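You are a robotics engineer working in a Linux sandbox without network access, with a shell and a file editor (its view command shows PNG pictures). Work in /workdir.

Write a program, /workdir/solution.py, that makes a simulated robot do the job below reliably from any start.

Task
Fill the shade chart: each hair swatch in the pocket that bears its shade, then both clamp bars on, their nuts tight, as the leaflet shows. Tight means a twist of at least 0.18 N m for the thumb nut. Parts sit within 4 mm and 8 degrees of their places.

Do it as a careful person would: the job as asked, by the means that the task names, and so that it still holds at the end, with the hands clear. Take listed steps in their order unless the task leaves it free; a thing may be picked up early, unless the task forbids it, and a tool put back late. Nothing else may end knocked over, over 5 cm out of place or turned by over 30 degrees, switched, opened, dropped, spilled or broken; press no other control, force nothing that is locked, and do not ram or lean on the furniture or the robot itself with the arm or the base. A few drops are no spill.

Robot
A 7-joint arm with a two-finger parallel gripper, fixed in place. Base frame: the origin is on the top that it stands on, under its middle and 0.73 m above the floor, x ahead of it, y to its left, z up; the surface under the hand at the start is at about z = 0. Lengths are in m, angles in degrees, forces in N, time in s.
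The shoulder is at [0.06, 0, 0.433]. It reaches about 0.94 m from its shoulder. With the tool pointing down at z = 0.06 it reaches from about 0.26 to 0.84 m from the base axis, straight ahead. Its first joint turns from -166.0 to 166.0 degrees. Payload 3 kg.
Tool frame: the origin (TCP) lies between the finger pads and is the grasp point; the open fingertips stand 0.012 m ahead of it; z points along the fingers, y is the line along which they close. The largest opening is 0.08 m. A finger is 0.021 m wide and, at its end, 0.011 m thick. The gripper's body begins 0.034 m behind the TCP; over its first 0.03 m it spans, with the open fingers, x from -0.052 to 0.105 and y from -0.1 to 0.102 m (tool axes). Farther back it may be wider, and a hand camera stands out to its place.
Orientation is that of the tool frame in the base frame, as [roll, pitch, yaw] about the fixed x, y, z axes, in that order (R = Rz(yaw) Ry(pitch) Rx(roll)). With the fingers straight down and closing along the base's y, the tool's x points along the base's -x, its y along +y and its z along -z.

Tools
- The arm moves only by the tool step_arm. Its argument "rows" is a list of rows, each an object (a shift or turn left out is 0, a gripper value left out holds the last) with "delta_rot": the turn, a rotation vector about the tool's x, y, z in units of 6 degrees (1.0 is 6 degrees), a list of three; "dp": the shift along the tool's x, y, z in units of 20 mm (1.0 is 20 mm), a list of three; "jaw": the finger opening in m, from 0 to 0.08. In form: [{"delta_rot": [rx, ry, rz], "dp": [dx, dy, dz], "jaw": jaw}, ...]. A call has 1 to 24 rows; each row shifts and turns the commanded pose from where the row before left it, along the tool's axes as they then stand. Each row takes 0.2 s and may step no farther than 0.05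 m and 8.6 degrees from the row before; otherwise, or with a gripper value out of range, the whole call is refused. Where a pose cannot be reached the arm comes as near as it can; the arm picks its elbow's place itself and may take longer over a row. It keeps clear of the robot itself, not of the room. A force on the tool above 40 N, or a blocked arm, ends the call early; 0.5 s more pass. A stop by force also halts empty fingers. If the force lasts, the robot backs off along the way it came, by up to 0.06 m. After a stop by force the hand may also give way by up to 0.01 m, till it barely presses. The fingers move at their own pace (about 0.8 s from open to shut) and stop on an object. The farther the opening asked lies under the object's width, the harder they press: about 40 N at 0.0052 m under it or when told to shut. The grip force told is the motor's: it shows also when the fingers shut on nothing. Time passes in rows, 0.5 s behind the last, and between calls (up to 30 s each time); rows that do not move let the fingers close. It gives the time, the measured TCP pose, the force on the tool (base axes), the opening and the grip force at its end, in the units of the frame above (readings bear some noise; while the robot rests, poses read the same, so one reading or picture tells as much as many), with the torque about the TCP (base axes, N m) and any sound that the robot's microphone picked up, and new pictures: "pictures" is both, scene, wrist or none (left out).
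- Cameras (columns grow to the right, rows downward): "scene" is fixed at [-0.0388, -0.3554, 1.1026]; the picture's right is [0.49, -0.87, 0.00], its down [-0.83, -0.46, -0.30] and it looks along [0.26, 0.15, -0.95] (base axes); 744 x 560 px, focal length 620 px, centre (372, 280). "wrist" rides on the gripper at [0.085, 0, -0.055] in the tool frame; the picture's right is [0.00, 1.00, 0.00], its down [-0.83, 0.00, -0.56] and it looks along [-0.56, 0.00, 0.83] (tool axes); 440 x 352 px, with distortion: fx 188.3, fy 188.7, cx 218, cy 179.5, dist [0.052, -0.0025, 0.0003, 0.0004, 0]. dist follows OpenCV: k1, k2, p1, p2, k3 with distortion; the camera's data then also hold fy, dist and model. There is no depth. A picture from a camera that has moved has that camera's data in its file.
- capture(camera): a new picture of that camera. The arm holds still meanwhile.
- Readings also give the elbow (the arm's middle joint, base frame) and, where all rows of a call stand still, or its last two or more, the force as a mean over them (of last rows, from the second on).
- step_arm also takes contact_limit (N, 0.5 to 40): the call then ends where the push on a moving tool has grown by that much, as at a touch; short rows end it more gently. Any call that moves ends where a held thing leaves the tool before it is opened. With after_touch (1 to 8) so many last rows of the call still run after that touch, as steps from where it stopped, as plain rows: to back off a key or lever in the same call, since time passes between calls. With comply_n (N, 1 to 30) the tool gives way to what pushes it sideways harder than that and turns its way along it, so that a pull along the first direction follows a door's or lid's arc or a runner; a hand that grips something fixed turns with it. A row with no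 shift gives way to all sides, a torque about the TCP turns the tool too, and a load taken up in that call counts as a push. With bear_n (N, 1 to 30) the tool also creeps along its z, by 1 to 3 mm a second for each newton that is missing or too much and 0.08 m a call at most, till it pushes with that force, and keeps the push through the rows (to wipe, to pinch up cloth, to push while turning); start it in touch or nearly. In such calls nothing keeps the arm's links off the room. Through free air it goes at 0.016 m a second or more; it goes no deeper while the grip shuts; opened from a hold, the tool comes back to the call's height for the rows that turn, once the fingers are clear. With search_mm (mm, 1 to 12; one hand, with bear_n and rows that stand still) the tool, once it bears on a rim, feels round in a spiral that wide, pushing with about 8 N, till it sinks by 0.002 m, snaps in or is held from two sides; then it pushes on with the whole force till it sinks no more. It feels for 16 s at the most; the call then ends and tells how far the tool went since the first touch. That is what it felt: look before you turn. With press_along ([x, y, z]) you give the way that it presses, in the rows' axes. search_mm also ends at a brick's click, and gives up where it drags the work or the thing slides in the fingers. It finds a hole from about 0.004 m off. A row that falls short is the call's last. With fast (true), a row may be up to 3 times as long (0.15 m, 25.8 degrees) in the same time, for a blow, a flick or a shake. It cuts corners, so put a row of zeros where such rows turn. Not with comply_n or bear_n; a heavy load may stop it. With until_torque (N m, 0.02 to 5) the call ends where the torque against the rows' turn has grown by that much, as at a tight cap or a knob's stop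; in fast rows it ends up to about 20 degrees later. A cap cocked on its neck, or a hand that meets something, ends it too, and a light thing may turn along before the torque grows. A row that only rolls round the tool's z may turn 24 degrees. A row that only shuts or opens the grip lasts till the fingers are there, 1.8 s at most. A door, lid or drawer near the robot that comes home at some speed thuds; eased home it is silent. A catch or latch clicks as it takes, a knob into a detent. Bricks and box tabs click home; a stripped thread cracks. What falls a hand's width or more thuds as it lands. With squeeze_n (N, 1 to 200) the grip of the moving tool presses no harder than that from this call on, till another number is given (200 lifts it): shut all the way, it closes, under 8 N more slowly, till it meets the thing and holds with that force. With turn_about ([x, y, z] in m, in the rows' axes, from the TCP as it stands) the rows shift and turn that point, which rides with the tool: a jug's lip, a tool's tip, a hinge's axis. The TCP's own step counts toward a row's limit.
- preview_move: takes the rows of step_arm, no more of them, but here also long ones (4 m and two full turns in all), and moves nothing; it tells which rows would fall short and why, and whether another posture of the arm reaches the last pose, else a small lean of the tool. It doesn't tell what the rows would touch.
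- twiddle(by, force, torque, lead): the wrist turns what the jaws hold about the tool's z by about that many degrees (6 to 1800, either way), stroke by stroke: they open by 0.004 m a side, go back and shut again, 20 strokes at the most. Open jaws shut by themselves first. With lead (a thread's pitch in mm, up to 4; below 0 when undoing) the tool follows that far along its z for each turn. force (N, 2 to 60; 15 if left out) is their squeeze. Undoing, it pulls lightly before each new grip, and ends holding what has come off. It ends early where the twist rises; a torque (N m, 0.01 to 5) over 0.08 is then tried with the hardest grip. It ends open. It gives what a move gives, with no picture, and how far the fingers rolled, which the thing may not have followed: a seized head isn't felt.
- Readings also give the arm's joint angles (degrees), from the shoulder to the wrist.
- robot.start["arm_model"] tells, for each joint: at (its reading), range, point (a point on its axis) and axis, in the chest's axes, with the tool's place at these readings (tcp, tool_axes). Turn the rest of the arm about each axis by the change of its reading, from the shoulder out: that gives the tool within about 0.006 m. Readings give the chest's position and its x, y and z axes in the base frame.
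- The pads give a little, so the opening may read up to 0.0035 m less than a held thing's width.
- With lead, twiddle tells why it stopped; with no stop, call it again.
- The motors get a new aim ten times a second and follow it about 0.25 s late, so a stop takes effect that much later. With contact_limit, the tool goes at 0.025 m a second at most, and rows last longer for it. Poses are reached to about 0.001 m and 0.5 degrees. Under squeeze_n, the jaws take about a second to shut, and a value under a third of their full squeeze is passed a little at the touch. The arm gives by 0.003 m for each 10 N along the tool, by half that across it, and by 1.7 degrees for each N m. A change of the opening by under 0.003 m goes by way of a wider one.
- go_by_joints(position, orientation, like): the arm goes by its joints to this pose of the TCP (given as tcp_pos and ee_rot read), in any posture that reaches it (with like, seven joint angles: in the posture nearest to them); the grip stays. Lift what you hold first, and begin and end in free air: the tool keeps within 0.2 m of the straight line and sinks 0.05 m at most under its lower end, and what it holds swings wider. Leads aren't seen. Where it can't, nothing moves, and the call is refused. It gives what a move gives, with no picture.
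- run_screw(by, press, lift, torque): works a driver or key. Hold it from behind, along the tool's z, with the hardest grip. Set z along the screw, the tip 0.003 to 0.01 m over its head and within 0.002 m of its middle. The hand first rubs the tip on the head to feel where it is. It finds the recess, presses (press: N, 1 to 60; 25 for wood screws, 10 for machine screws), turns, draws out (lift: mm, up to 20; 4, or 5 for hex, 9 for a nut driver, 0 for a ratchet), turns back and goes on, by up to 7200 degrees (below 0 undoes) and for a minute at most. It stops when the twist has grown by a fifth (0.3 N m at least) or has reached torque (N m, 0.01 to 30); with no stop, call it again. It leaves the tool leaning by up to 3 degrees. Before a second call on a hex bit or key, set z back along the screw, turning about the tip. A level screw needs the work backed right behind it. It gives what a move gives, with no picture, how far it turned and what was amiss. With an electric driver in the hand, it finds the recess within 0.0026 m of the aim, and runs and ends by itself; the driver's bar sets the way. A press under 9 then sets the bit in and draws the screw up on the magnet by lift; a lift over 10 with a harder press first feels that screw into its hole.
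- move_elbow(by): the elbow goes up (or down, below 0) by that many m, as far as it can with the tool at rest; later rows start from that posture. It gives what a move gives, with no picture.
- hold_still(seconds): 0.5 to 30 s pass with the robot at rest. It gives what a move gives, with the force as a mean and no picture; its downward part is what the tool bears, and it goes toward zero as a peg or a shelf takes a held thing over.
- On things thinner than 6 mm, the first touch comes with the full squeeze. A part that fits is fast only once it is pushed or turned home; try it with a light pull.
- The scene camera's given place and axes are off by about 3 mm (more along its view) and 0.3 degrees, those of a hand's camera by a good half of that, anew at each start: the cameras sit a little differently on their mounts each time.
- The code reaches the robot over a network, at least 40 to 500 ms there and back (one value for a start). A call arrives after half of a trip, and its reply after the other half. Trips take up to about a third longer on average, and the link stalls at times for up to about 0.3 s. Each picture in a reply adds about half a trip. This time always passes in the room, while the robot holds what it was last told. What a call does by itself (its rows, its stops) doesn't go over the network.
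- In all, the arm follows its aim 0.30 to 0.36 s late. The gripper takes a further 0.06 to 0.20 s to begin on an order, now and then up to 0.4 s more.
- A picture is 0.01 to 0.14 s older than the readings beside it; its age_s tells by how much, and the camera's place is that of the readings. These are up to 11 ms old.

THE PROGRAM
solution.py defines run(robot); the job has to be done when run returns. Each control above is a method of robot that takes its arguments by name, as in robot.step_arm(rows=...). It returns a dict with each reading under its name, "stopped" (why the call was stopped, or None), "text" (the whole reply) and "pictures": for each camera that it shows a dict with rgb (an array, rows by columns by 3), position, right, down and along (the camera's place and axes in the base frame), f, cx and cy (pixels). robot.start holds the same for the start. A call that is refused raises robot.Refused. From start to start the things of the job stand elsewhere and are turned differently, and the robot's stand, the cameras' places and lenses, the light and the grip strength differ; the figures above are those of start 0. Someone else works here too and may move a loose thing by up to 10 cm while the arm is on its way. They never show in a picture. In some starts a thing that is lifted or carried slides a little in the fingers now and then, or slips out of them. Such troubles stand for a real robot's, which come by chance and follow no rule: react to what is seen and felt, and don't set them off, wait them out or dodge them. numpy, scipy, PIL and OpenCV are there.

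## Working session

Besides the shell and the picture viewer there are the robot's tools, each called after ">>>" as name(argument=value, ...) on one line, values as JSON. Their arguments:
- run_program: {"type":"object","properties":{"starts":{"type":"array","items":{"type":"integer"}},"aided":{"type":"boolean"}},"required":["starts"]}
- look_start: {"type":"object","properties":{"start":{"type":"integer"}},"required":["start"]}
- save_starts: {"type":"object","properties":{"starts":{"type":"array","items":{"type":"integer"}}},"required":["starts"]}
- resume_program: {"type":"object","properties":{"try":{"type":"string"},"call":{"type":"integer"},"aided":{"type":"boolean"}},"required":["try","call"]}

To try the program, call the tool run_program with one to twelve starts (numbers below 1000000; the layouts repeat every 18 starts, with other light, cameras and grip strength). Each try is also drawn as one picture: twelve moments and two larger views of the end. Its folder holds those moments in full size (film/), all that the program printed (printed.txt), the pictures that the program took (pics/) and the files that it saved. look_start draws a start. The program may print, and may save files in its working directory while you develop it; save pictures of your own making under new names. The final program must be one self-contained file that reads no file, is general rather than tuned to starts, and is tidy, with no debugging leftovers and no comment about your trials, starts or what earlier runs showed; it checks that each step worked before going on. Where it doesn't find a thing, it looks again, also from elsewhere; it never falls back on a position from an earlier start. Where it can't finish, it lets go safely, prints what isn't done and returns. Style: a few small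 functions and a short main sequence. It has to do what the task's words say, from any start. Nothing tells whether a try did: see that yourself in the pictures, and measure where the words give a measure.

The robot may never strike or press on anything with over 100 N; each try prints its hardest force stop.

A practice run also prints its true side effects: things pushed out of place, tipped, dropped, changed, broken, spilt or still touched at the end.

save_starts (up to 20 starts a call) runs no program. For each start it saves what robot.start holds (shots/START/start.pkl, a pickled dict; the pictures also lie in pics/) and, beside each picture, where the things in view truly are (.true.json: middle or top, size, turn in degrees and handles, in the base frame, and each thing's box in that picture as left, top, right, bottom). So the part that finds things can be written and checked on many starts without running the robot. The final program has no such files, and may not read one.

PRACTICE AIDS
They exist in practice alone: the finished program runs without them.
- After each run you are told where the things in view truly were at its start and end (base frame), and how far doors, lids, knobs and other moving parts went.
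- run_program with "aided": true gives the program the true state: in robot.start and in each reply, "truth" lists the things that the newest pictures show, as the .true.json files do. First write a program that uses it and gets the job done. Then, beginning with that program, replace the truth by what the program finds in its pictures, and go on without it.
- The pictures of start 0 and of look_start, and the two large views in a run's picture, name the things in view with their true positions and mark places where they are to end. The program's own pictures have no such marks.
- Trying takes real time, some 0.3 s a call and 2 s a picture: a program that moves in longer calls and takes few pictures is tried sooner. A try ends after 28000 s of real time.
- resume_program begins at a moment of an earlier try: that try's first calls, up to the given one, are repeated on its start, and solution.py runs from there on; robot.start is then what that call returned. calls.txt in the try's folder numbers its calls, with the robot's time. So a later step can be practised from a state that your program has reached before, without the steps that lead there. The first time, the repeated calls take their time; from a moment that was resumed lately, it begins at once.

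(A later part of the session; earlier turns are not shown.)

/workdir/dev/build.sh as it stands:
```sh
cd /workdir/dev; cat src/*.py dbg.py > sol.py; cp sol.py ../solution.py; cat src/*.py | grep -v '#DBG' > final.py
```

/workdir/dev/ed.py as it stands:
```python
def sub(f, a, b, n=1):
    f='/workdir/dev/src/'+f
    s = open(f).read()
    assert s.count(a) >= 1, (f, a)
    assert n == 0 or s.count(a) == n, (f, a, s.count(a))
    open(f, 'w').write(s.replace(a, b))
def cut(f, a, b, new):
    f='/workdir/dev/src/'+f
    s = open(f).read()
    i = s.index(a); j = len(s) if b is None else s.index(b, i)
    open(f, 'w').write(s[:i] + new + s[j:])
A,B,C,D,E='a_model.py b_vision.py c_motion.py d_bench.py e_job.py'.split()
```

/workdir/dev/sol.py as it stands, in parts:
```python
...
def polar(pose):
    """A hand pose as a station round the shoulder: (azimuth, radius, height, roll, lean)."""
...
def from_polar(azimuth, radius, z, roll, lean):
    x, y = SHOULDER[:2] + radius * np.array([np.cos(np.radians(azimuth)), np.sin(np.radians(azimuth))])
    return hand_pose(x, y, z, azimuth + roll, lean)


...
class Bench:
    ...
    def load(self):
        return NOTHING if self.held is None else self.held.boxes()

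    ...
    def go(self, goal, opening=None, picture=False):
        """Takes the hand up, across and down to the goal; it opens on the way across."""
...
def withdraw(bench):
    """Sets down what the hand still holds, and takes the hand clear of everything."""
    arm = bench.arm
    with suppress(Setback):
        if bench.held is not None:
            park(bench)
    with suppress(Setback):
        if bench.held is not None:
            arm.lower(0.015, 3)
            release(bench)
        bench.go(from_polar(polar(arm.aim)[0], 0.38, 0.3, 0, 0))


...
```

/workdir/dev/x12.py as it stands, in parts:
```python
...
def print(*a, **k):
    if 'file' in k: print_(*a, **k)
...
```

>>> run_program(starts=[54,55,56,57,58,59,60,61,62,63,64,65])

```text
start 54: the program ran to its end; ended at 1178 s after 473 calls; force stops 0; side effects: none; picture: runs/032_start54/film.png
truly, at the start (base frame, m): black hair swatch middle [0.376, 0.142, 0.009], turned -85.0 degrees; brown hair swatch middle [0.427, -0.365, 0.009], turned -110.0 degrees; cream hair swatch middle [0.117, -0.306, 0.009], turned -91.0 degrees; grey hair swatch middle [0.285, -0.54, 0.009], turned -79.0 degrees; orange hair swatch middle [0.4, 0.227, 0.009], turned -93.0 degrees; red hair swatch middle [0.064, -0.451, 0.009], turned -108.0 degrees; purple hair swatch middle [0.253, -0.359, 0.009], turned -81.0 degrees; blue hair swatch middle [0.437, 0.305, 0.009], turned -97.0 degrees; teal hair swatch middle [0.136, 0.31, 0.009], turned -77.0 degrees; green hair swatch middle [0.2, -0.418, 0.009], turned -119.0 degrees; clamp bar middle [0.35, 0.107, 0.006], turned -3.0 degrees; clamp bar middle [0.279, -0.31, 0.006], turned -10.0 degrees; thumb nut middle [0.5, 0.17, 0.009], turned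 -96.0 degrees; thumb nut middle [0.353, -0.465, 0.009], turned -70.0 degrees; leaflet middle [0.593, -0.145, 0.133], turned -100.0 degrees
truly, at the end (base frame, m): black hair swatch middle [0.353, 0.014, 0.019], turned -99.0 degrees; brown hair swatch middle [0.346, -0.023, 0.019], turned -99.0 degrees; gold hair swatch middle [0.34, -0.06, 0.019], turned -100.0 degrees; cream hair swatch middle [0.326, -0.135, 0.019], turned -100.0 degrees; grey hair swatch middle [0.319, -0.174, 0.019], turned -98.0 degrees; orange hair swatch middle [0.312, -0.211, 0.019], turned -99.0 degrees; red hair swatch middle [0.25, 0.034, 0.019], turned -100.0 degrees; pink hair swatch middle [0.243, -0.005, 0.019], turned -98.0 degrees; purple hair swatch middle [0.237, -0.04, 0.019], turned -103.0 degrees; blue hair swatch middle [0.223, -0.116, 0.019], turned -101.0 degrees; teal hair swatch middle [0.216, -0.155, 0.019], turned -98.0 degrees; green hair swatch middle [0.209, -0.192, 0.019], turned -99.0 degrees; clamp bar middle [0.359, -0.103, 0.035], turned -100.0 degrees; clamp bar middle [0.257, -0.084, 0.035], turned 80.0 degrees; thumb nut middle [0.36, -0.103, 0.05], turned 160.0 degrees; thumb nut middle [0.257, -0.084, 0.05], turned -59.0 degrees
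swatch 12: it has slipped out of the fingers
The chart is filled, both bars are on and both nuts are tight.

start 55: the program ran to its end; ended at 1073 s after 442 calls; force stops 0; side effects: none; picture: runs/032_start55/film.png
truly, at the start (base frame, m): black hair swatch middle [0.364, 0.127, 0.009], turned -112.0 degrees; brown hair swatch middle [0.339, -0.362, 0.009], turned -85.0 degrees; gold hair swatch middle [0.185, 0.27, 0.009], turned -109.0 degrees; cream hair swatch middle [0.233, -0.333, 0.009], turned -123.0 degrees; grey hair swatch middle [0.332, -0.536, 0.009], turned -101.0 degrees; orange hair swatch middle [0.4, 0.227, 0.009], turned -93.0 degrees; red hair swatch middle [0.065, -0.453, 0.009], turned -104.0 degrees; pink hair swatch middle [0.243, 0.14, 0.009], turned -105.0 degrees; purple hair swatch middle [0.375, -0.464, 0.009], turned -111.0 degrees; blue hair swatch middle [0.528, 0.26, 0.009], turned -109.0 degrees; green hair swatch middle [0.211, -0.46, 0.009], turned -64.0 degrees; clamp bar middle [0.356, 0.102, 0.006], turned -8.0 degrees; clamp bar middle [0.279, -0.31, 0.006], turned -10.0 degrees; thumb nut middle [0.479, 0.176, 0.009], turned -74.0 degrees; thumb nut middle [0.446, -0.427, 0.009], turned -112.0 degrees; leaflet middle [0.593, -0.145, 0.133], turned -100.0 degrees
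truly, at the end (base frame, m): black hair swatch middle [0.354, 0.014, 0.019], turned -101.0 degrees; brown hair swatch middle [0.346, -0.023, 0.019], turned -100.0 degrees; gold hair swatch middle [0.34, -0.061, 0.019], turned -99.0 degrees; cream hair swatch middle [0.326, -0.134, 0.019], turned -102.0 degrees; grey hair swatch middle [0.319, -0.173, 0.019], turned -98.0 degrees; orange hair swatch middle [0.312, -0.209, 0.019], turned -100.0 degrees; red hair swatch middle [0.25, 0.033, 0.019], turned -100.0 degrees; pink hair swatch middle [0.243, -0.005, 0.019], turned -99.0 degrees; purple hair swatch middle [0.237, -0.04, 0.019], turned -103.0 degrees; blue hair swatch middle [0.222, -0.116, 0.019], turned -100.0 degrees; teal hair swatch middle [0.216, -0.154, 0.019], turned -101.0 degrees; green hair swatch middle [0.209, -0.191, 0.019], turned -99.0 degrees; clamp bar middle [0.359, -0.102, 0.035], turned 80.0 degrees; clamp bar middle [0.257, -0.085, 0.035], turned -100.0 degrees; thumb nut middle [0.36, -0.103, 0.05], turned 177.0 degrees; thumb nut middle [0.257, -0.084, 0.05], turned -72.0 degrees
The chart is filled, both bars are on and both nuts are tight.

start 56: the program ran to its end; ended at 1293 s after 531 calls; force stops 0; side effects: none; picture: runs/032_start56/film.png
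truly, at the start (base frame, m): black hair swatch middle [0.403, 0.076, 0.009], turned -104.0 degrees; brown hair swatch middle [0.321, -0.286, 0.009], turned -116.0 degrees; gold hair swatch middle [0.298, 0.25, 0.009], turned -102.0 degrees; cream hair swatch middle [0.116, -0.363, 0.009], turned -97.0 degrees; grey hair swatch middle [0.352, -0.5, 0.009], turned -79.0 degrees; orange hair swatch middle [0.395, 0.203, 0.009], turned -97.0 degrees; red hair swatch middle [0.141, -0.465, 0.009], turned -106.0 degrees; pink hair swatch middle [0.304, 0.184, 0.009], turned -136.0 degrees; purple hair swatch middle [0.265, -0.361, 0.009], turned -126.0 degrees; blue hair swatch middle [0.504, 0.302, 0.009], turned -85.0 degrees; teal hair swatch middle [0.16, 0.256, 0.009], turned -110.0 degrees; green hair swatch middle [0.177, -0.414, 0.009], turned -92.0 degrees; clamp bar middle [0.358, 0.119, 0.006], turned -10.0 degrees; clamp bar middle [0.279, -0.31, 0.006], turned -10.0 degrees; thumb nut middle [0.504, 0.186, 0.009], turned -104.0 degrees; thumb nut middle [0.429, -0.444, 0.009], turned -102.0 degrees
truly, at the end (base frame, m): black hair swatch middle [0.353, 0.014, 0.019], turned -99.0 degrees; brown hair swatch middle [0.346, -0.023, 0.019], turned -100.0 degrees; gold hair swatch middle [0.339, -0.061, 0.019], turned -100.0 degrees; cream hair swatch middle [0.326, -0.135, 0.019], turned -100.0 degrees; grey hair swatch middle [0.319, -0.173, 0.019], turned -99.0 degrees; orange hair swatch middle [0.312, -0.209, 0.019], turned -101.0 degrees; red hair swatch middle [0.25, 0.033, 0.019], turned -100.0 degrees; pink hair swatch middle [0.243, -0.005, 0.019], turned -98.0 degrees; purple hair swatch middle [0.236, -0.042, 0.019], turned -100.0 degrees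; blue hair swatch middle [0.222, -0.116, 0.019], turned -100.0 degrees; teal hair swatch middle [0.216, -0.154, 0.019], turned -100.0 degrees; green hair swatch middle [0.209, -0.191, 0.019], turned -101.0 degrees; clamp bar middle [0.36, -0.103, 0.035], turned -101.0 degrees; clamp bar middle [0.257, -0.083, 0.035], turned -100.0 degrees; thumb nut middle [0.36, -0.103, 0.05], turned 163.0 degrees; thumb nut middle [0.257, -0.084, 0.05], turned -59.0 degrees
swatch 6: it has slipped out of the fingers
swatch 12: it has shifted between the fingers
The chart is filled, both bars are on and both nuts are tight.

start 57: the program ran to its end; ended at 1139 s after 452 calls; force stops 0; side effects: none; picture: runs/032_start57/film.png
truly, at the start (base frame, m): black hair swatch middle [0.452, 0.093, 0.009], turned -98.0 degrees; brown hair swatch middle [0.386, -0.397, 0.009], turned -84.0 degrees; gold hair swatch middle [0.149, 0.258, 0.009], turned -73.0 degrees; cream hair swatch middle [0.088, -0.269, 0.009], turned -69.0 degrees; grey hair swatch middle [0.253, -0.521, 0.009], turned -65.0 degrees; orange hair swatch middle [0.47, 0.225, 0.009], turned -109.0 degrees; red hair swatch middle [0.086, -0.425, 0.009], turned -87.0 degrees; pink hair swatch middle [0.215, 0.2, 0.009], turned -126.0 degrees; purple hair swatch middle [0.194, -0.33, 0.009], turned -137.0 degrees; blue hair swatch middle [0.431, 0.333, 0.009], turned -87.0 degrees; teal hair swatch middle [0.266, 0.346, 0.009], turned -102.0 degrees; green hair swatch middle [0.19, -0.419, 0.009], turned -98.0 degrees; clamp bar middle [0.263, 0.125, 0.006], turned -1.0 degrees; clamp bar middle [0.28, -0.31, 0.006], turned -10.0 degrees; thumb nut middle [0.495, 0.147, 0.009], turned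 -71.0 degrees; thumb nut middle [0.483, -0.413, 0.009], turned -112.0 degrees
truly, at the end (base frame, m): black hair swatch middle [0.353, 0.014, 0.019], turned -100.0 degrees; brown hair swatch middle [0.346, -0.023, 0.019], turned -100.0 degrees; gold hair swatch middle [0.339, -0.06, 0.019], turned -100.0 degrees; cream hair swatch middle [0.326, -0.136, 0.019], turned -99.0 degrees; grey hair swatch middle [0.319, -0.174, 0.019], turned -98.0 degrees; orange hair swatch middle [0.312, -0.209, 0.019], turned -101.0 degrees; red hair swatch middle [0.25, 0.033, 0.019], turned -100.0 degrees; pink hair swatch middle [0.243, -0.005, 0.019], turned -99.0 degrees; purple hair swatch middle [0.236, -0.042, 0.019], turned -99.0 degrees; blue hair swatch middle [0.222, -0.117, 0.019], turned -98.0 degrees; teal hair swatch middle [0.216, -0.153, 0.019], turned -100.0 degrees; green hair swatch middle [0.209, -0.19, 0.019], turned -101.0 degrees; clamp bar middle [0.256, -0.084, 0.035], turned 80.0 degrees; clamp bar middle [0.36, -0.103, 0.035], turned -100.0 degrees; thumb nut middle [0.36, -0.103, 0.05], turned 165.0 degrees; thumb nut middle [0.257, -0.084, 0.05], turned -52.0 degrees
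swatch 5: it has slipped out of the fingers
The chart is filled, both bars are on and both nuts are tight.

start 58: the program ran to its end; ended at 1150 s after 456 calls; force stops 0; side effects: none; picture: runs/032_start58/film.png
truly, at the start (base frame, m): black hair swatch middle [0.432, 0.143, 0.009], turned -117.0 degrees; brown hair swatch middle [0.328, -0.355, 0.009], turned -77.0 degrees; cream hair swatch middle [0.128, -0.262, 0.009], turned -83.0 degrees; grey hair swatch middle [0.331, -0.538, 0.009], turned -69.0 degrees; orange hair swatch middle [0.489, 0.168, 0.009], turned -118.0 degrees; red hair swatch middle [0.235, -0.508, 0.009], turned -93.0 degrees; pink hair swatch middle [0.308, 0.148, 0.009], turned -100.0 degrees; purple hair swatch middle [0.286, -0.446, 0.009], turned -101.0 degrees; blue hair swatch middle [0.409, 0.248, 0.009], turned -134.0 degrees; teal hair swatch middle [0.305, 0.342, 0.009], turned -102.0 degrees; green hair swatch middle [0.17, -0.411, 0.009], turned -57.0 degrees; clamp bar middle [0.307, 0.111, 0.006], turned -18.0 degrees; clamp bar middle [0.279, -0.31, 0.006], turned -10.0 degrees; thumb nut middle [0.484, 0.096, 0.009], turned -139.0 degrees; thumb nut middle [0.423, -0.403, 0.009], turned -113.0 degrees; leaflet middle [0.593, -0.145, 0.133], turned -100.0 degrees
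truly, at the end (base frame, m): black hair swatch middle [0.353, 0.014, 0.019], turned -101.0 degrees; brown hair swatch middle [0.346, -0.023, 0.019], turned -100.0 degrees; gold hair swatch middle [0.339, -0.061, 0.019], turned -98.0 degrees; cream hair swatch middle [0.326, -0.136, 0.019], turned -99.0 degrees; grey hair swatch middle [0.319, -0.172, 0.019], turned -100.0 degrees; orange hair swatch middle [0.312, -0.21, 0.019], turned -99.0 degrees; red hair swatch middle [0.25, 0.034, 0.019], turned -103.0 degrees; pink hair swatch middle [0.243, -0.004, 0.019], turned -102.0 degrees; purple hair swatch middle [0.237, -0.041, 0.019], turned -101.0 degrees; blue hair swatch middle [0.223, -0.116, 0.019], turned -100.0 degrees; teal hair swatch middle [0.216, -0.153, 0.019], turned -102.0 degrees; green hair swatch middle [0.209, -0.192, 0.019], turned -100.0 degrees; clamp bar middle [0.361, -0.103, 0.035], turned -100.0 degrees; clamp bar middle [0.256, -0.083, 0.035], turned -100.0 degrees; thumb nut middle [0.36, -0.103, 0.05], turned 54.0 degrees; thumb nut middle [0.257, -0.084, 0.05], turned -55.0 degrees
The chart is filled, both bars are on and both nuts are tight.

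start 59: the program ran to its end; ended at 1136 s after 456 calls; force stops 0; side effects: none; picture: runs/032_start59/film.png
truly, at the start (base frame, m): black hair swatch middle [0.43, 0.132, 0.009], turned -114.0 degrees; brown hair swatch middle [0.326, -0.375, 0.009], turned -104.0 degrees; gold hair swatch middle [0.252, 0.259, 0.009], turned -110.0 degrees; cream hair swatch middle [0.158, -0.325, 0.009], turned -91.0 degrees; grey hair swatch middle [0.282, -0.512, 0.009], turned -128.0 degrees; orange hair swatch middle [0.391, 0.228, 0.009], turned -99.0 degrees; pink hair swatch middle [0.306, 0.159, 0.009], turned -114.0 degrees; purple hair swatch middle [0.377, -0.468, 0.009], turned -122.0 degrees; blue hair swatch middle [0.481, 0.255, 0.009], turned -102.0 degrees; teal hair swatch middle [0.187, 0.332, 0.009], turned -88.0 degrees; green hair swatch middle [0.191, -0.432, 0.009], turned -111.0 degrees; clamp bar middle [0.358, 0.119, 0.006], turned -10.0 degrees; clamp bar middle [0.279, -0.31, 0.006], turned -10.0 degrees; thumb nut middle [0.534, 0.142, 0.009], turned -100.0 degrees; thumb nut middle [0.438, -0.435, 0.009], turned -112.0 degrees
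truly, at the end (base frame, m): black hair swatch middle [0.354, 0.014, 0.019], turned -101.0 degrees; brown hair swatch middle [0.347, -0.022, 0.019], turned -102.0 degrees; gold hair swatch middle [0.34, -0.059, 0.019], turned -102.0 degrees; cream hair swatch middle [0.326, -0.135, 0.019], turned -101.0 degrees; grey hair swatch middle [0.319, -0.173, 0.019], turned -100.0 degrees; orange hair swatch middle [0.313, -0.21, 0.019], turned -100.0 degrees; red hair swatch middle [0.25, 0.034, 0.019], turned -101.0 degrees; pink hair swatch middle [0.243, -0.005, 0.019], turned -99.0 degrees; purple hair swatch middle [0.236, -0.042, 0.019], turned -100.0 degrees; blue hair swatch middle [0.223, -0.117, 0.019], turned -100.0 degrees; teal hair swatch middle [0.216, -0.152, 0.019], turned -102.0 degrees; green hair swatch middle [0.209, -0.192, 0.019], turned -100.0 degrees; clamp bar middle [0.257, -0.084, 0.035], turned -100.0 degrees; clamp bar middle [0.36, -0.103, 0.035], turned -100.0 degrees; thumb nut middle [0.36, -0.103, 0.05], turned 139.0 degrees; thumb nut middle [0.257, -0.084, 0.05], turned -38.0 degrees
swatch 8: the fingers closed to 0 mm
The chart is filled, both bars are on and both nuts are tight.

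start 60: the program ran to its end; ended at 967 s after 410 calls; force stops 1, the hardest at 40 N; side effects: none; picture: runs/032_start60/film.png
truly, at the start (base frame, m): black hair swatch middle [0.48, 0.224, 0.009], turned -125.0 degrees; brown hair swatch middle [0.292, -0.278, 0.009], turned -126.0 degrees; cream hair swatch middle [0.151, -0.249, 0.009], turned -133.0 degrees; grey hair swatch middle [0.407, -0.438, 0.009], turned -102.0 degrees; orange hair swatch middle [0.397, 0.269, 0.009], turned -89.0 degrees; red hair swatch middle [0.2, -0.446, 0.009], turned -133.0 degrees; pink hair swatch middle [0.282, 0.258, 0.009], turned -86.0 degrees; purple hair swatch middle [0.259, -0.394, 0.009], turned -87.0 degrees; blue hair swatch middle [0.486, 0.304, 0.009], turned -117.0 degrees; teal hair swatch middle [0.155, 0.369, 0.009], turned -98.0 degrees; green hair swatch middle [0.034, -0.305, 0.009], turned -57.0 degrees; clamp bar middle [0.349, 0.181, 0.006], turned -2.0 degrees; clamp bar middle [0.28, -0.239, 0.006], turned -10.0 degrees; thumb nut middle [0.554, 0.259, 0.009], turned -77.0 degrees; thumb nut middle [0.371, -0.347, 0.009], turned -67.0 degrees; leaflet middle [0.593, -0.075, 0.133], turned -100.0 degrees
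truly, at the end (base frame, m): black hair swatch middle [0.354, 0.085, 0.019], turned -100.0 degrees; brown hair swatch middle [0.347, 0.049, 0.019], turned -103.0 degrees; gold hair swatch middle [0.339, 0.009, 0.019], turned -98.0 degrees; cream hair swatch middle [0.326, -0.065, 0.019], turned -100.0 degrees; grey hair swatch middle [0.319, -0.103, 0.019], turned -98.0 degrees; orange hair swatch middle [0.312, -0.139, 0.019], turned -100.0 degrees; red hair swatch middle [0.25, 0.104, 0.019], turned -101.0 degrees; pink hair swatch middle [0.243, 0.067, 0.019], turned -101.0 degrees; purple hair swatch middle [0.236, 0.03, 0.019], turned -102.0 degrees; blue hair swatch middle [0.223, -0.046, 0.019], turned -100.0 degrees; teal hair swatch middle [0.216, -0.083, 0.019], turned -100.0 degrees; green hair swatch middle [0.209, -0.121, 0.019], turned -100.0 degrees; clamp bar middle [0.36, -0.032, 0.035], turned 80.0 degrees; clamp bar middle [0.256, -0.013, 0.035], turned 80.0 degrees; thumb nut middle [0.257, -0.013, 0.05], turned -139.0 degrees; thumb nut middle [0.36, -0.032, 0.05], turned -55.0 degrees
The chart is filled, both bars are on and both nuts are tight.

start 61: the program ran to its end; ended at 1331 s after 498 calls; force stops 0; side effects: none; picture: runs/032_start61/film.png
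truly, at the start (base frame, m): black hair swatch middle [0.39, 0.161, 0.009], turned -83.0 degrees; brown hair swatch middle [0.32, -0.359, 0.009], turned -106.0 degrees; cream hair swatch middle [0.144, -0.244, 0.009], turned -104.0 degrees; grey hair swatch middle [0.264, -0.536, 0.009], turned -83.0 degrees; orange hair swatch middle [0.456, 0.241, 0.009], turned -119.0 degrees; red hair swatch middle [0.113, -0.463, 0.009], turned -122.0 degrees; pink hair swatch middle [0.219, 0.189, 0.009], turned -118.0 degrees; purple hair swatch middle [0.282, -0.42, 0.009], turned -120.0 degrees; blue hair swatch middle [0.423, 0.327, 0.009], turned -72.0 degrees; teal hair swatch middle [0.237, 0.303, 0.009], turned -127.0 degrees; green hair swatch middle [0.089, -0.365, 0.009], turned -58.0 degrees; clamp bar middle [0.351, 0.107, 0.006], turned -7.0 degrees; clamp bar middle [0.279, -0.31, 0.006], turned -10.0 degrees; thumb nut middle [0.521, 0.144, 0.009], turned -96.0 degrees; thumb nut middle [0.388, -0.454, 0.009], turned -135.0 degrees; leaflet middle [0.593, -0.145, 0.133], turned -100.0 degrees
truly, at the end (base frame, m): black hair swatch middle [0.354, 0.014, 0.019], turned -101.0 degrees; brown hair swatch middle [0.347, -0.022, 0.019], turned -103.0 degrees; gold hair swatch middle [0.339, -0.06, 0.019], turned -100.0 degrees; cream hair swatch middle [0.326, -0.136, 0.019], turned -98.0 degrees; grey hair swatch middle [0.319, -0.173, 0.019], turned -100.0 degrees; orange hair swatch middle [0.312, -0.21, 0.019], turned -101.0 degrees; red hair swatch middle [0.25, 0.033, 0.019], turned -99.0 degrees; pink hair swatch middle [0.243, -0.005, 0.019], turned -99.0 degrees; purple hair swatch middle [0.236, -0.043, 0.019], turned -98.0 degrees; blue hair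 swatch middle [0.223, -0.116, 0.019], turned -101.0 degrees; teal hair swatch middle [0.216, -0.153, 0.019], turned -100.0 degrees; green hair swatch middle [0.209, -0.192, 0.019], turned -99.0 degrees; clamp bar middle [0.36, -0.103, 0.035], turned -100.0 degrees; clamp bar middle [0.257, -0.084, 0.035], turned -101.0 degrees; thumb nut middle [0.36, -0.103, 0.05], turned 138.0 degrees; thumb nut middle [0.257, -0.084, 0.05], turned -118.0 degrees
swatch 5: it has slipped out of the fingers
swatch 7: it has slipped out of the fingers
The chart is filled, both bars are on and both nuts are tight.

start 62: the program ran to its end; ended at 1225 s after 465 calls; force stops 0; side effects: none; picture: runs/032_start62/film.png
truly, at the start (base frame, m): black hair swatch middle [0.455, 0.203, 0.009], turned -84.0 degrees; brown hair swatch middle [0.3, -0.291, 0.009], turned -119.0 degrees; gold hair swatch middle [0.133, 0.296, 0.009], turned -108.0 degrees; cream hair swatch middle [0.174, -0.271, 0.009], turned -77.0 degrees; grey hair swatch middle [0.436, -0.424, 0.009], turned -122.0 degrees; orange hair swatch middle [0.376, 0.288, 0.009], turned -87.0 degrees; red hair swatch middle [0.259, -0.46, 0.009], turned -81.0 degrees; pink hair swatch middle [0.258, 0.256, 0.009], turned -126.0 degrees; purple hair swatch middle [0.319, -0.211, 0.009], turned -110.0 degrees; blue hair swatch middle [0.471, 0.382, 0.009], turned -98.0 degrees; teal hair swatch middle [0.273, 0.415, 0.009], turned -106.0 degrees; green hair swatch middle [0.119, -0.347, 0.009], turned -74.0 degrees; clamp bar middle [0.358, 0.19, 0.006], turned -10.0 degrees; clamp bar middle [0.28, -0.239, 0.006], turned -10.0 degrees; thumb nut middle [0.55, 0.238, 0.009], turned -87.0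 degrees; thumb nut middle [0.484, -0.348, 0.009], turned -111.0 degrees
truly, at the end (base frame, m): black hair swatch middle [0.353, 0.085, 0.019], turned -100.0 degrees; brown hair swatch middle [0.347, 0.047, 0.019], turned -99.0 degrees; gold hair swatch middle [0.34, 0.01, 0.019], turned -99.0 degrees; cream hair swatch middle [0.326, -0.064, 0.019], turned -101.0 degrees; grey hair swatch middle [0.319, -0.102, 0.019], turned -100.0 degrees; orange hair swatch middle [0.313, -0.139, 0.019], turned -101.0 degrees; red hair swatch middle [0.25, 0.104, 0.019], turned -101.0 degrees; pink hair swatch middle [0.243, 0.067, 0.019], turned -100.0 degrees; purple hair swatch middle [0.236, 0.029, 0.019], turned -99.0 degrees; blue hair swatch middle [0.223, -0.046, 0.019], turned -99.0 degrees; teal hair swatch middle [0.216, -0.083, 0.019], turned -100.0 degrees; green hair swatch middle [0.209, -0.121, 0.019], turned -99.0 degrees; clamp bar middle [0.359, -0.033, 0.035], turned 80.0 degrees; clamp bar middle [0.258, -0.013, 0.035], turned 80.0 degrees; thumb nut middle [0.36, -0.032, 0.05], turned 173.0 degrees; thumb nut middle [0.257, -0.013, 0.05], turned -57.0 degrees
The chart is filled, both bars are on and both nuts are tight.

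start 63: the program ran to its end; ended at 987 s after 417 calls; force stops 0; side effects: none; picture: runs/032_start63/film.png
truly, at the start (base frame, m): black hair swatch middle [0.437, 0.239, 0.009], turned -112.0 degrees; brown hair swatch middle [0.379, -0.318, 0.009], turned -114.0 degrees; gold hair swatch middle [0.206, 0.327, 0.009], turned -88.0 degrees; grey hair swatch middle [0.295, -0.466, 0.009], turned -104.0 degrees; orange hair swatch middle [0.485, 0.28, 0.009], turned -121.0 degrees; red hair swatch middle [0.175, -0.445, 0.009], turned -123.0 degrees; pink hair swatch middle [0.282, 0.169, 0.009], turned -104.0 degrees; purple hair swatch middle [0.247, -0.314, 0.009], turned -124.0 degrees; blue hair swatch middle [0.454, 0.375, 0.009], turned -117.0 degrees; teal hair swatch middle [0.136, 0.372, 0.009], turned -79.0 degrees; green hair swatch middle [0.129, -0.317, 0.009], turned -119.0 degrees; clamp bar middle [0.344, 0.182, 0.006], turned -18.0 degrees; clamp bar middle [0.28, -0.239, 0.006], turned -10.0 degrees; thumb nut middle [0.549, 0.228, 0.009], turned -81.0 degrees; thumb nut middle [0.462, -0.341, 0.009], turned -95.0 degrees; leaflet middle [0.593, -0.075, 0.133], turned -100.0 degrees
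truly, at the end (base frame, m): black hair swatch middle [0.353, 0.084, 0.019], turned -99.0 degrees; brown hair swatch middle [0.346, 0.048, 0.019], turned -101.0 degrees; gold hair swatch middle [0.34, 0.009, 0.019], turned -99.0 degrees; cream hair swatch middle [0.326, -0.064, 0.019], turned -102.0 degrees; grey hair swatch middle [0.319, -0.102, 0.019], turned -99.0 degrees; orange hair swatch middle [0.312, -0.14, 0.019], turned -98.0 degrees; red hair swatch middle [0.25, 0.104, 0.019], turned -101.0 degrees; pink hair swatch middle [0.243, 0.067, 0.019], turned -100.0 degrees; purple hair swatch middle [0.237, 0.029, 0.019], turned -100.0 degrees; clamp bar middle [0.36, -0.032, 0.035], turned -100.0 degrees; clamp bar middle [0.256, -0.013, 0.035], turned 79.0 degrees; thumb nut middle [0.36, -0.032, 0.05], turned -173.0 degrees; leaflet middle [0.593, -0.075, 0.133], turned -100.0 degrees
The chart is filled, both bars are on and both nuts are tight.

start 64: the program ran to its end; ended at 1024 s after 429 calls; force stops 0; side effects: none; picture: runs/032_start64/film.png
truly, at the start (base frame, m): black hair swatch middle [0.458, 0.123, 0.009], turned -106.0 degrees; brown hair swatch middle [0.318, -0.363, 0.009], turned -94.0 degrees; gold hair swatch middle [0.207, 0.181, 0.009], turned -103.0 degrees; cream hair swatch middle [0.093, -0.331, 0.009], turned -69.0 degrees; grey hair swatch middle [0.293, -0.517, 0.009], turned -122.0 degrees; orange hair swatch middle [0.478, 0.246, 0.009], turned -92.0 degrees; red hair swatch middle [0.16, -0.484, 0.009], turned -97.0 degrees; pink hair swatch middle [0.311, 0.193, 0.009], turned -121.0 degrees; purple hair swatch middle [0.231, -0.332, 0.009], turned -115.0 degrees; blue hair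 swatch middle [0.412, 0.288, 0.009], turned -98.0 degrees; green hair swatch middle [0.177, -0.414, 0.009], turned -92.0 degrees; clamp bar middle [0.358, 0.119, 0.006], turned -10.0 degrees; clamp bar middle [0.279, -0.31, 0.006], turned -10.0 degrees; thumb nut middle [0.518, 0.16, 0.009], turned -107.0 degrees; thumb nut middle [0.396, -0.426, 0.009], turned -97.0 degrees; leaflet middle [0.593, -0.145, 0.133], turned -100.0 degrees
truly, at the end (base frame, m): black hair swatch middle [0.353, 0.014, 0.019], turned -101.0 degrees; brown hair swatch middle [0.346, -0.024, 0.019], turned -98.0 degrees; gold hair swatch middle [0.339, -0.06, 0.019], turned -99.0 degrees; cream hair swatch middle [0.326, -0.135, 0.019], turned -101.0 degrees; grey hair swatch middle [0.319, -0.174, 0.019], turned -98.0 degrees; orange hair swatch middle [0.312, -0.211, 0.019], turned -98.0 degrees; red hair swatch middle [0.25, 0.033, 0.019], turned -101.0 degrees; pink hair swatch middle [0.244, -0.004, 0.019], turned -100.0 degrees; purple hair swatch middle [0.236, -0.042, 0.019], turned -99.0 degrees; blue hair swatch middle [0.222, -0.116, 0.019], turned -101.0 degrees; teal hair swatch middle [0.216, -0.152, 0.019], turned -103.0 degrees; green hair swatch middle [0.209, -0.192, 0.019], turned -98.0 degrees; clamp bar middle [0.257, -0.085, 0.035], turned -100.0 degrees; clamp bar middle [0.36, -0.103, 0.035], turned -101.0 degrees; thumb nut middle [0.36, -0.103, 0.05], turned 145.0 degrees; thumb nut middle [0.257, -0.084, 0.05], turned -67.0 degrees
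The chart is filled, both bars are on and both nuts are tight.

start 65: the program ran to its end; ended at 972 s after 427 calls; force stops 0; side effects: none; picture: runs/032_start65/film.png
truly, at the start (base frame, m): black hair swatch middle [0.393, 0.2, 0.009], turned -102.0 degrees; brown hair swatch middle [0.38, -0.321, 0.009], turned -127.0 degrees; gold hair swatch middle [0.205, 0.353, 0.009], turned -88.0 degrees; cream hair swatch middle [0.086, -0.253, 0.009], turned -130.0 degrees; grey hair swatch middle [0.316, -0.451, 0.009], turned -102.0 degrees; orange hair swatch middle [0.511, 0.294, 0.009], turned -98.0 degrees; red hair swatch middle [0.062, -0.385, 0.009], turned -120.0 degrees; pink hair swatch middle [0.3, 0.259, 0.009], turned -124.0 degrees; purple hair swatch middle [0.289, -0.251, 0.009], turned -101.0 degrees; blue hair swatch middle [0.468, 0.391, 0.009], turned -128.0 degrees; teal hair swatch middle [0.359, 0.386, 0.009], turned -78.0 degrees; clamp bar middle [0.345, 0.177, 0.006], turned -9.0 degrees; clamp bar middle [0.258, -0.213, 0.006], turned -12.0 degrees; thumb nut middle [0.515, 0.193, 0.009], turned -96.0 degrees; thumb nut middle [0.363, -0.389, 0.009], turned -81.0 degrees; leaflet middle [0.59, -0.069, 0.133], turned -102.0 degrees
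truly, at the end (base frame, m): black hair swatch middle [0.353, 0.086, 0.019], turned -101.0 degrees; brown hair swatch middle [0.346, 0.048, 0.019], turned -100.0 degrees; gold hair swatch middle [0.34, 0.01, 0.019], turned -100.0 degrees; cream hair swatch middle [0.326, -0.064, 0.019], turned -101.0 degrees; grey hair swatch middle [0.319, -0.102, 0.019], turned -100.0 degrees; orange hair swatch middle [0.312, -0.138, 0.019], turned -102.0 degrees; red hair swatch middle [0.25, 0.104, 0.019], turned -101.0 degrees; pink hair swatch middle [0.243, 0.066, 0.019], turned -100.0 degrees; purple hair swatch middle [0.236, 0.029, 0.019], turned -99.0 degrees; blue hair swatch middle [0.223, -0.045, 0.019], turned -102.0 degrees; teal hair swatch middle [0.215, -0.083, 0.019], turned -100.0 degrees; green hair swatch middle [0.209, -0.12, 0.019], turned -100.0 degrees; clamp bar middle [0.257, -0.012, 0.035], turned -100.0 degrees; clamp bar middle [0.36, -0.031, 0.035], turned 80.0 degrees; thumb nut middle [0.36, -0.032, 0.05], turned 129.0 degrees; thumb nut middle [0.257, -0.013, 0.05], turned -66.0 degrees
The chart is filled, both bars are on and both nuts are tight.
```

View /workdir/runs/032_start63/film.png

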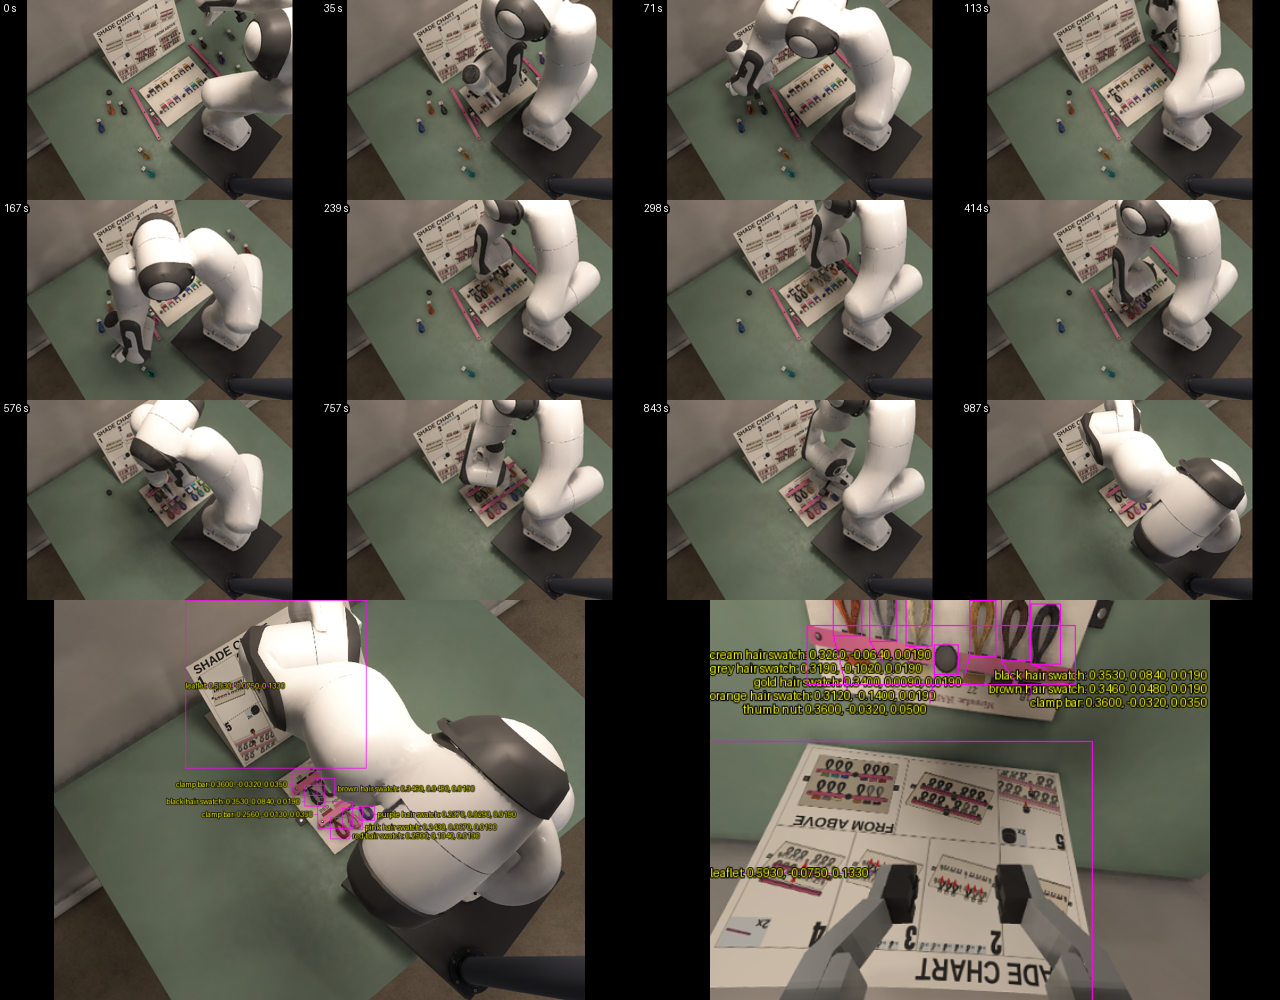

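```bash
cd /workdir/dev; python - <<'E'
import pickle,re,glob
for d in sorted(glob.glob('../runs/032_*')):
    L=open(d+'/log.txt').read().split('\n')
    out=[];tw=[]
    for l in L:
        if 'twist' in l: tw.append(float(l.split()[-1]))
        if 'stroke' in l and 'True True' in l: out.append((l.split('stroke')[1].split()[0],tw[-4:]));tw=[]
    print(d[-2:],out,[l[:90] for l in L if 'SOUND' in l or 'felt' in l or 'UNWIND' in l])
    for n,name,k,c in pickle.load(open(d+'/log.pkl','rb'))['log']:
        if '40 N (' in str(c.get('stopped')): print('   STOP',n,c['tcp_pos'],c['stopped'][:30],len(k['rows']),k.get('contact_limit'))
E
```

```text
54 [('2192', [0.24, 0.24, 0.3, 0.37]), ('2322', [0.35, 0.27, 0.32, 0.32])] ['[ 115  275.5] felt [ 0.82  0.19 -0.2 ] stopped in row 4: it sank and bears again, or is he']
55 [('2211', [0.17, 0.17, 0.42, 0.4]), ('2518', [0.28, 0.24, 0.45, 0.44])] ['[ 109  251.1] felt [0.26 0.04 0.  ] stopped in row 4: it sank and bears again, or is held ', '[ 244  521.2] felt [ 0.14 -0.72 -0.  ] stopped in row 4: it sank and bears again, or is he', '[ 324  697.8] felt [0.53 0.05 5.7 ] stopped in row 4: it sank and bears again, or is held ']
56 [('2187', [0.02, 0.06, 0.3, 0.35]), ('2263', [0.21, 0.26, 0.33, 0.45])] ['[  83  186.9] felt [0.01 0.16 1.2 ] stopped in row 4: it sank and bears again, or is held ', '[ 100  221.3] felt [ 0.28 -0.41 -0.1 ] stopped in row 4: it sank and bears again, or is he', '[ 117  257.2] felt [ 0.54 -0.08  0.1 ] stopped in row 4: it sank and bears again, or is he', '[ 134  294.5] felt [ 1.07  0.27 -0.6 ] stopped in row 4: it sank and bears again, or is he', '[ 233  511.2] felt [0.48 0.43 0.1 ] stopped in row 4: it sank and bears again, or is held ', '[ 262  576.3] felt [ 0.6  0.1 -0.3] stopped in row 4: it sank and bears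 again, or is held ', '[ 280  627.0] felt [ 1.03 -0.23 -0.1 ] None', '[ 316  704.6] felt [0.7 0.1 0.1] stopped in row 4: it sank and bears again, or is held fro', '[ 424  930.2] felt [0.31 0.07 5.6 ] stopped in row 4: it sank and bears again, or is held ', '[ 480 1115.4] felt [ 0.15 -0.08  5.7 ] stopped in row 4: it sank and bears again, or is he']
57 [('2182', [0.28, 0.28, 0.39, 0.39]), ('2226', [0.34, 0.32])] ['[ 226  486.6] UNWIND [ -27.4   41.8   28.4  139.3  144.9  -27.7 -136.7] [np.float64(-2.740']
58 [('2242', [0.16, 0.16, 0.3, 0.36]), ('2259', [0.2, 0.27, 0.36, 0.3])] ['[ 117  273.2] felt [ 0.8  -0.31 -0.5 ] stopped in row 4: it sank and bears again, or is he', '[ 167  393.7] felt [0.09 0.46 0.1 ] stopped in row 4: it sank and bears again, or is held ', '[ 247  570.9] felt [0.   0.16 0.  ] stopped in row 4: it sank and bears again, or is held ']
59 [('2233', [0.15, 0.18, 0.32, 0.33]), ('2530', [0.15, 0.26, 0.35, 0.33])] ['[  53  136.5] felt [ 1.22 -0.72 -0.4 ] stopped in row 4: it sank and bears again, or is he', '[ 149  344.3] felt [0.77 0.45 0.2 ] stopped in row 4: it sank and bears again, or is held ', '[ 167  385.4] felt [ 0.72  0.32 -0.4 ] stopped in row 4: it sank and bears again, or is he', '[ 224  507.2] felt [ 0.41 -0.36 -0.4 ] stopped in row 4: it sank and bears again, or is he']
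60 [('2195', [0.24, 0.27, 0.34, 0.35]), ('2340', [0.28, 0.25, 0.33, 0.36])] ['[ 108  225.2] felt [ 0.02 -0.19 -0.2 ] stopped in row 4: it sank and bears again, or is he', '[ 160  337.1] felt [ 0.79 -0.5   0.  ] stopped in row 4: it sank and bears again, or is he', '[ 243  498.3] felt [ 0.8  0.1 -0.4] stopped in row 4: it sank and bears again, or is held ']
   STOP 292 [0.2725, 0.0761, 0.0444] stopped in row 17: the force o 17 10
61 [('2229', [0.34, 0.25, 0.44, 0.38]), ('2518', [0.21, 0.19, 0.31, 0.31])] []
62 [('2187', [0.44, 0.27, 0.42, 0.43]), ('2348', [0.3, 0.28, 0.41, 0.48])] ['[  72  176.7] felt [0.52 0.43 0.3 ] stopped in row 4: it sank and bears again, or is held ', '[ 150  377.4] felt [ 4.52  0.15 -2.4 ] stopped in row 4: it sank and bears again, or is he', '[ 167  422.4] felt [ 1.58 -0.7   0.1 ] stopped in row 4: it sank and bears again, or is he', '[ 185  475.2] felt [ 0.55  0.51 -0.3 ] None', '[ 259  637.4] felt [ 0.84  0.09 -0.1 ] stopped in row 4: it sank and bears again, or is he', '[ 277  677.9] felt [ 0.81  0.02 -0.3 ] stopped in row 4: it sank and bears again, or is he', '[ 295  718.9] felt [ 0.98  0.1  -0.2 ] stopped in row 4: it sank and bears again, or is he', '[ 362  866.7] felt [-0.15 -0.04  5.4 ] stopped in row 4: it sank and bears again, or is he']
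63 [('2172', [0.24, 0.23, 0.38, 0.4]), ('2238', [0.27, 0.26, 0.37, 0.34])] []
64 [('2216', [0.31, 0.26, 0.42, 0.37]), ('2249', [0.17, 0.21, 0.32, 0.32])] []
65 [('2188', [0.22, 0.29, 0.31, 0.35]), ('2510', [0.27, 0.25, 0.38, 0.36])] ['[ 224  441.8] felt [ 0.48 -0.23 -0.2 ] stopped in row 4: it sank and bears again, or is he', '[ 323  633.1] felt [ 1.71 -0.15  6.  ] stopped in row 4: it sank and bears again, or is he']
```

```bash
cd /workdir/dev; cp -r src src_032; python - <<'X'
from ed import *
sub(E,"bench.go(from_polar(polar(arm.aim)[0], 0.38, 0.3, 0, 0))","bench.go(from_polar(polar(arm.aim)[0], 0.38, 0.31, 0, 25))")
X
sh build.sh; cat sol.py x12.py > ../solution.py
```

```text
(no output)
```

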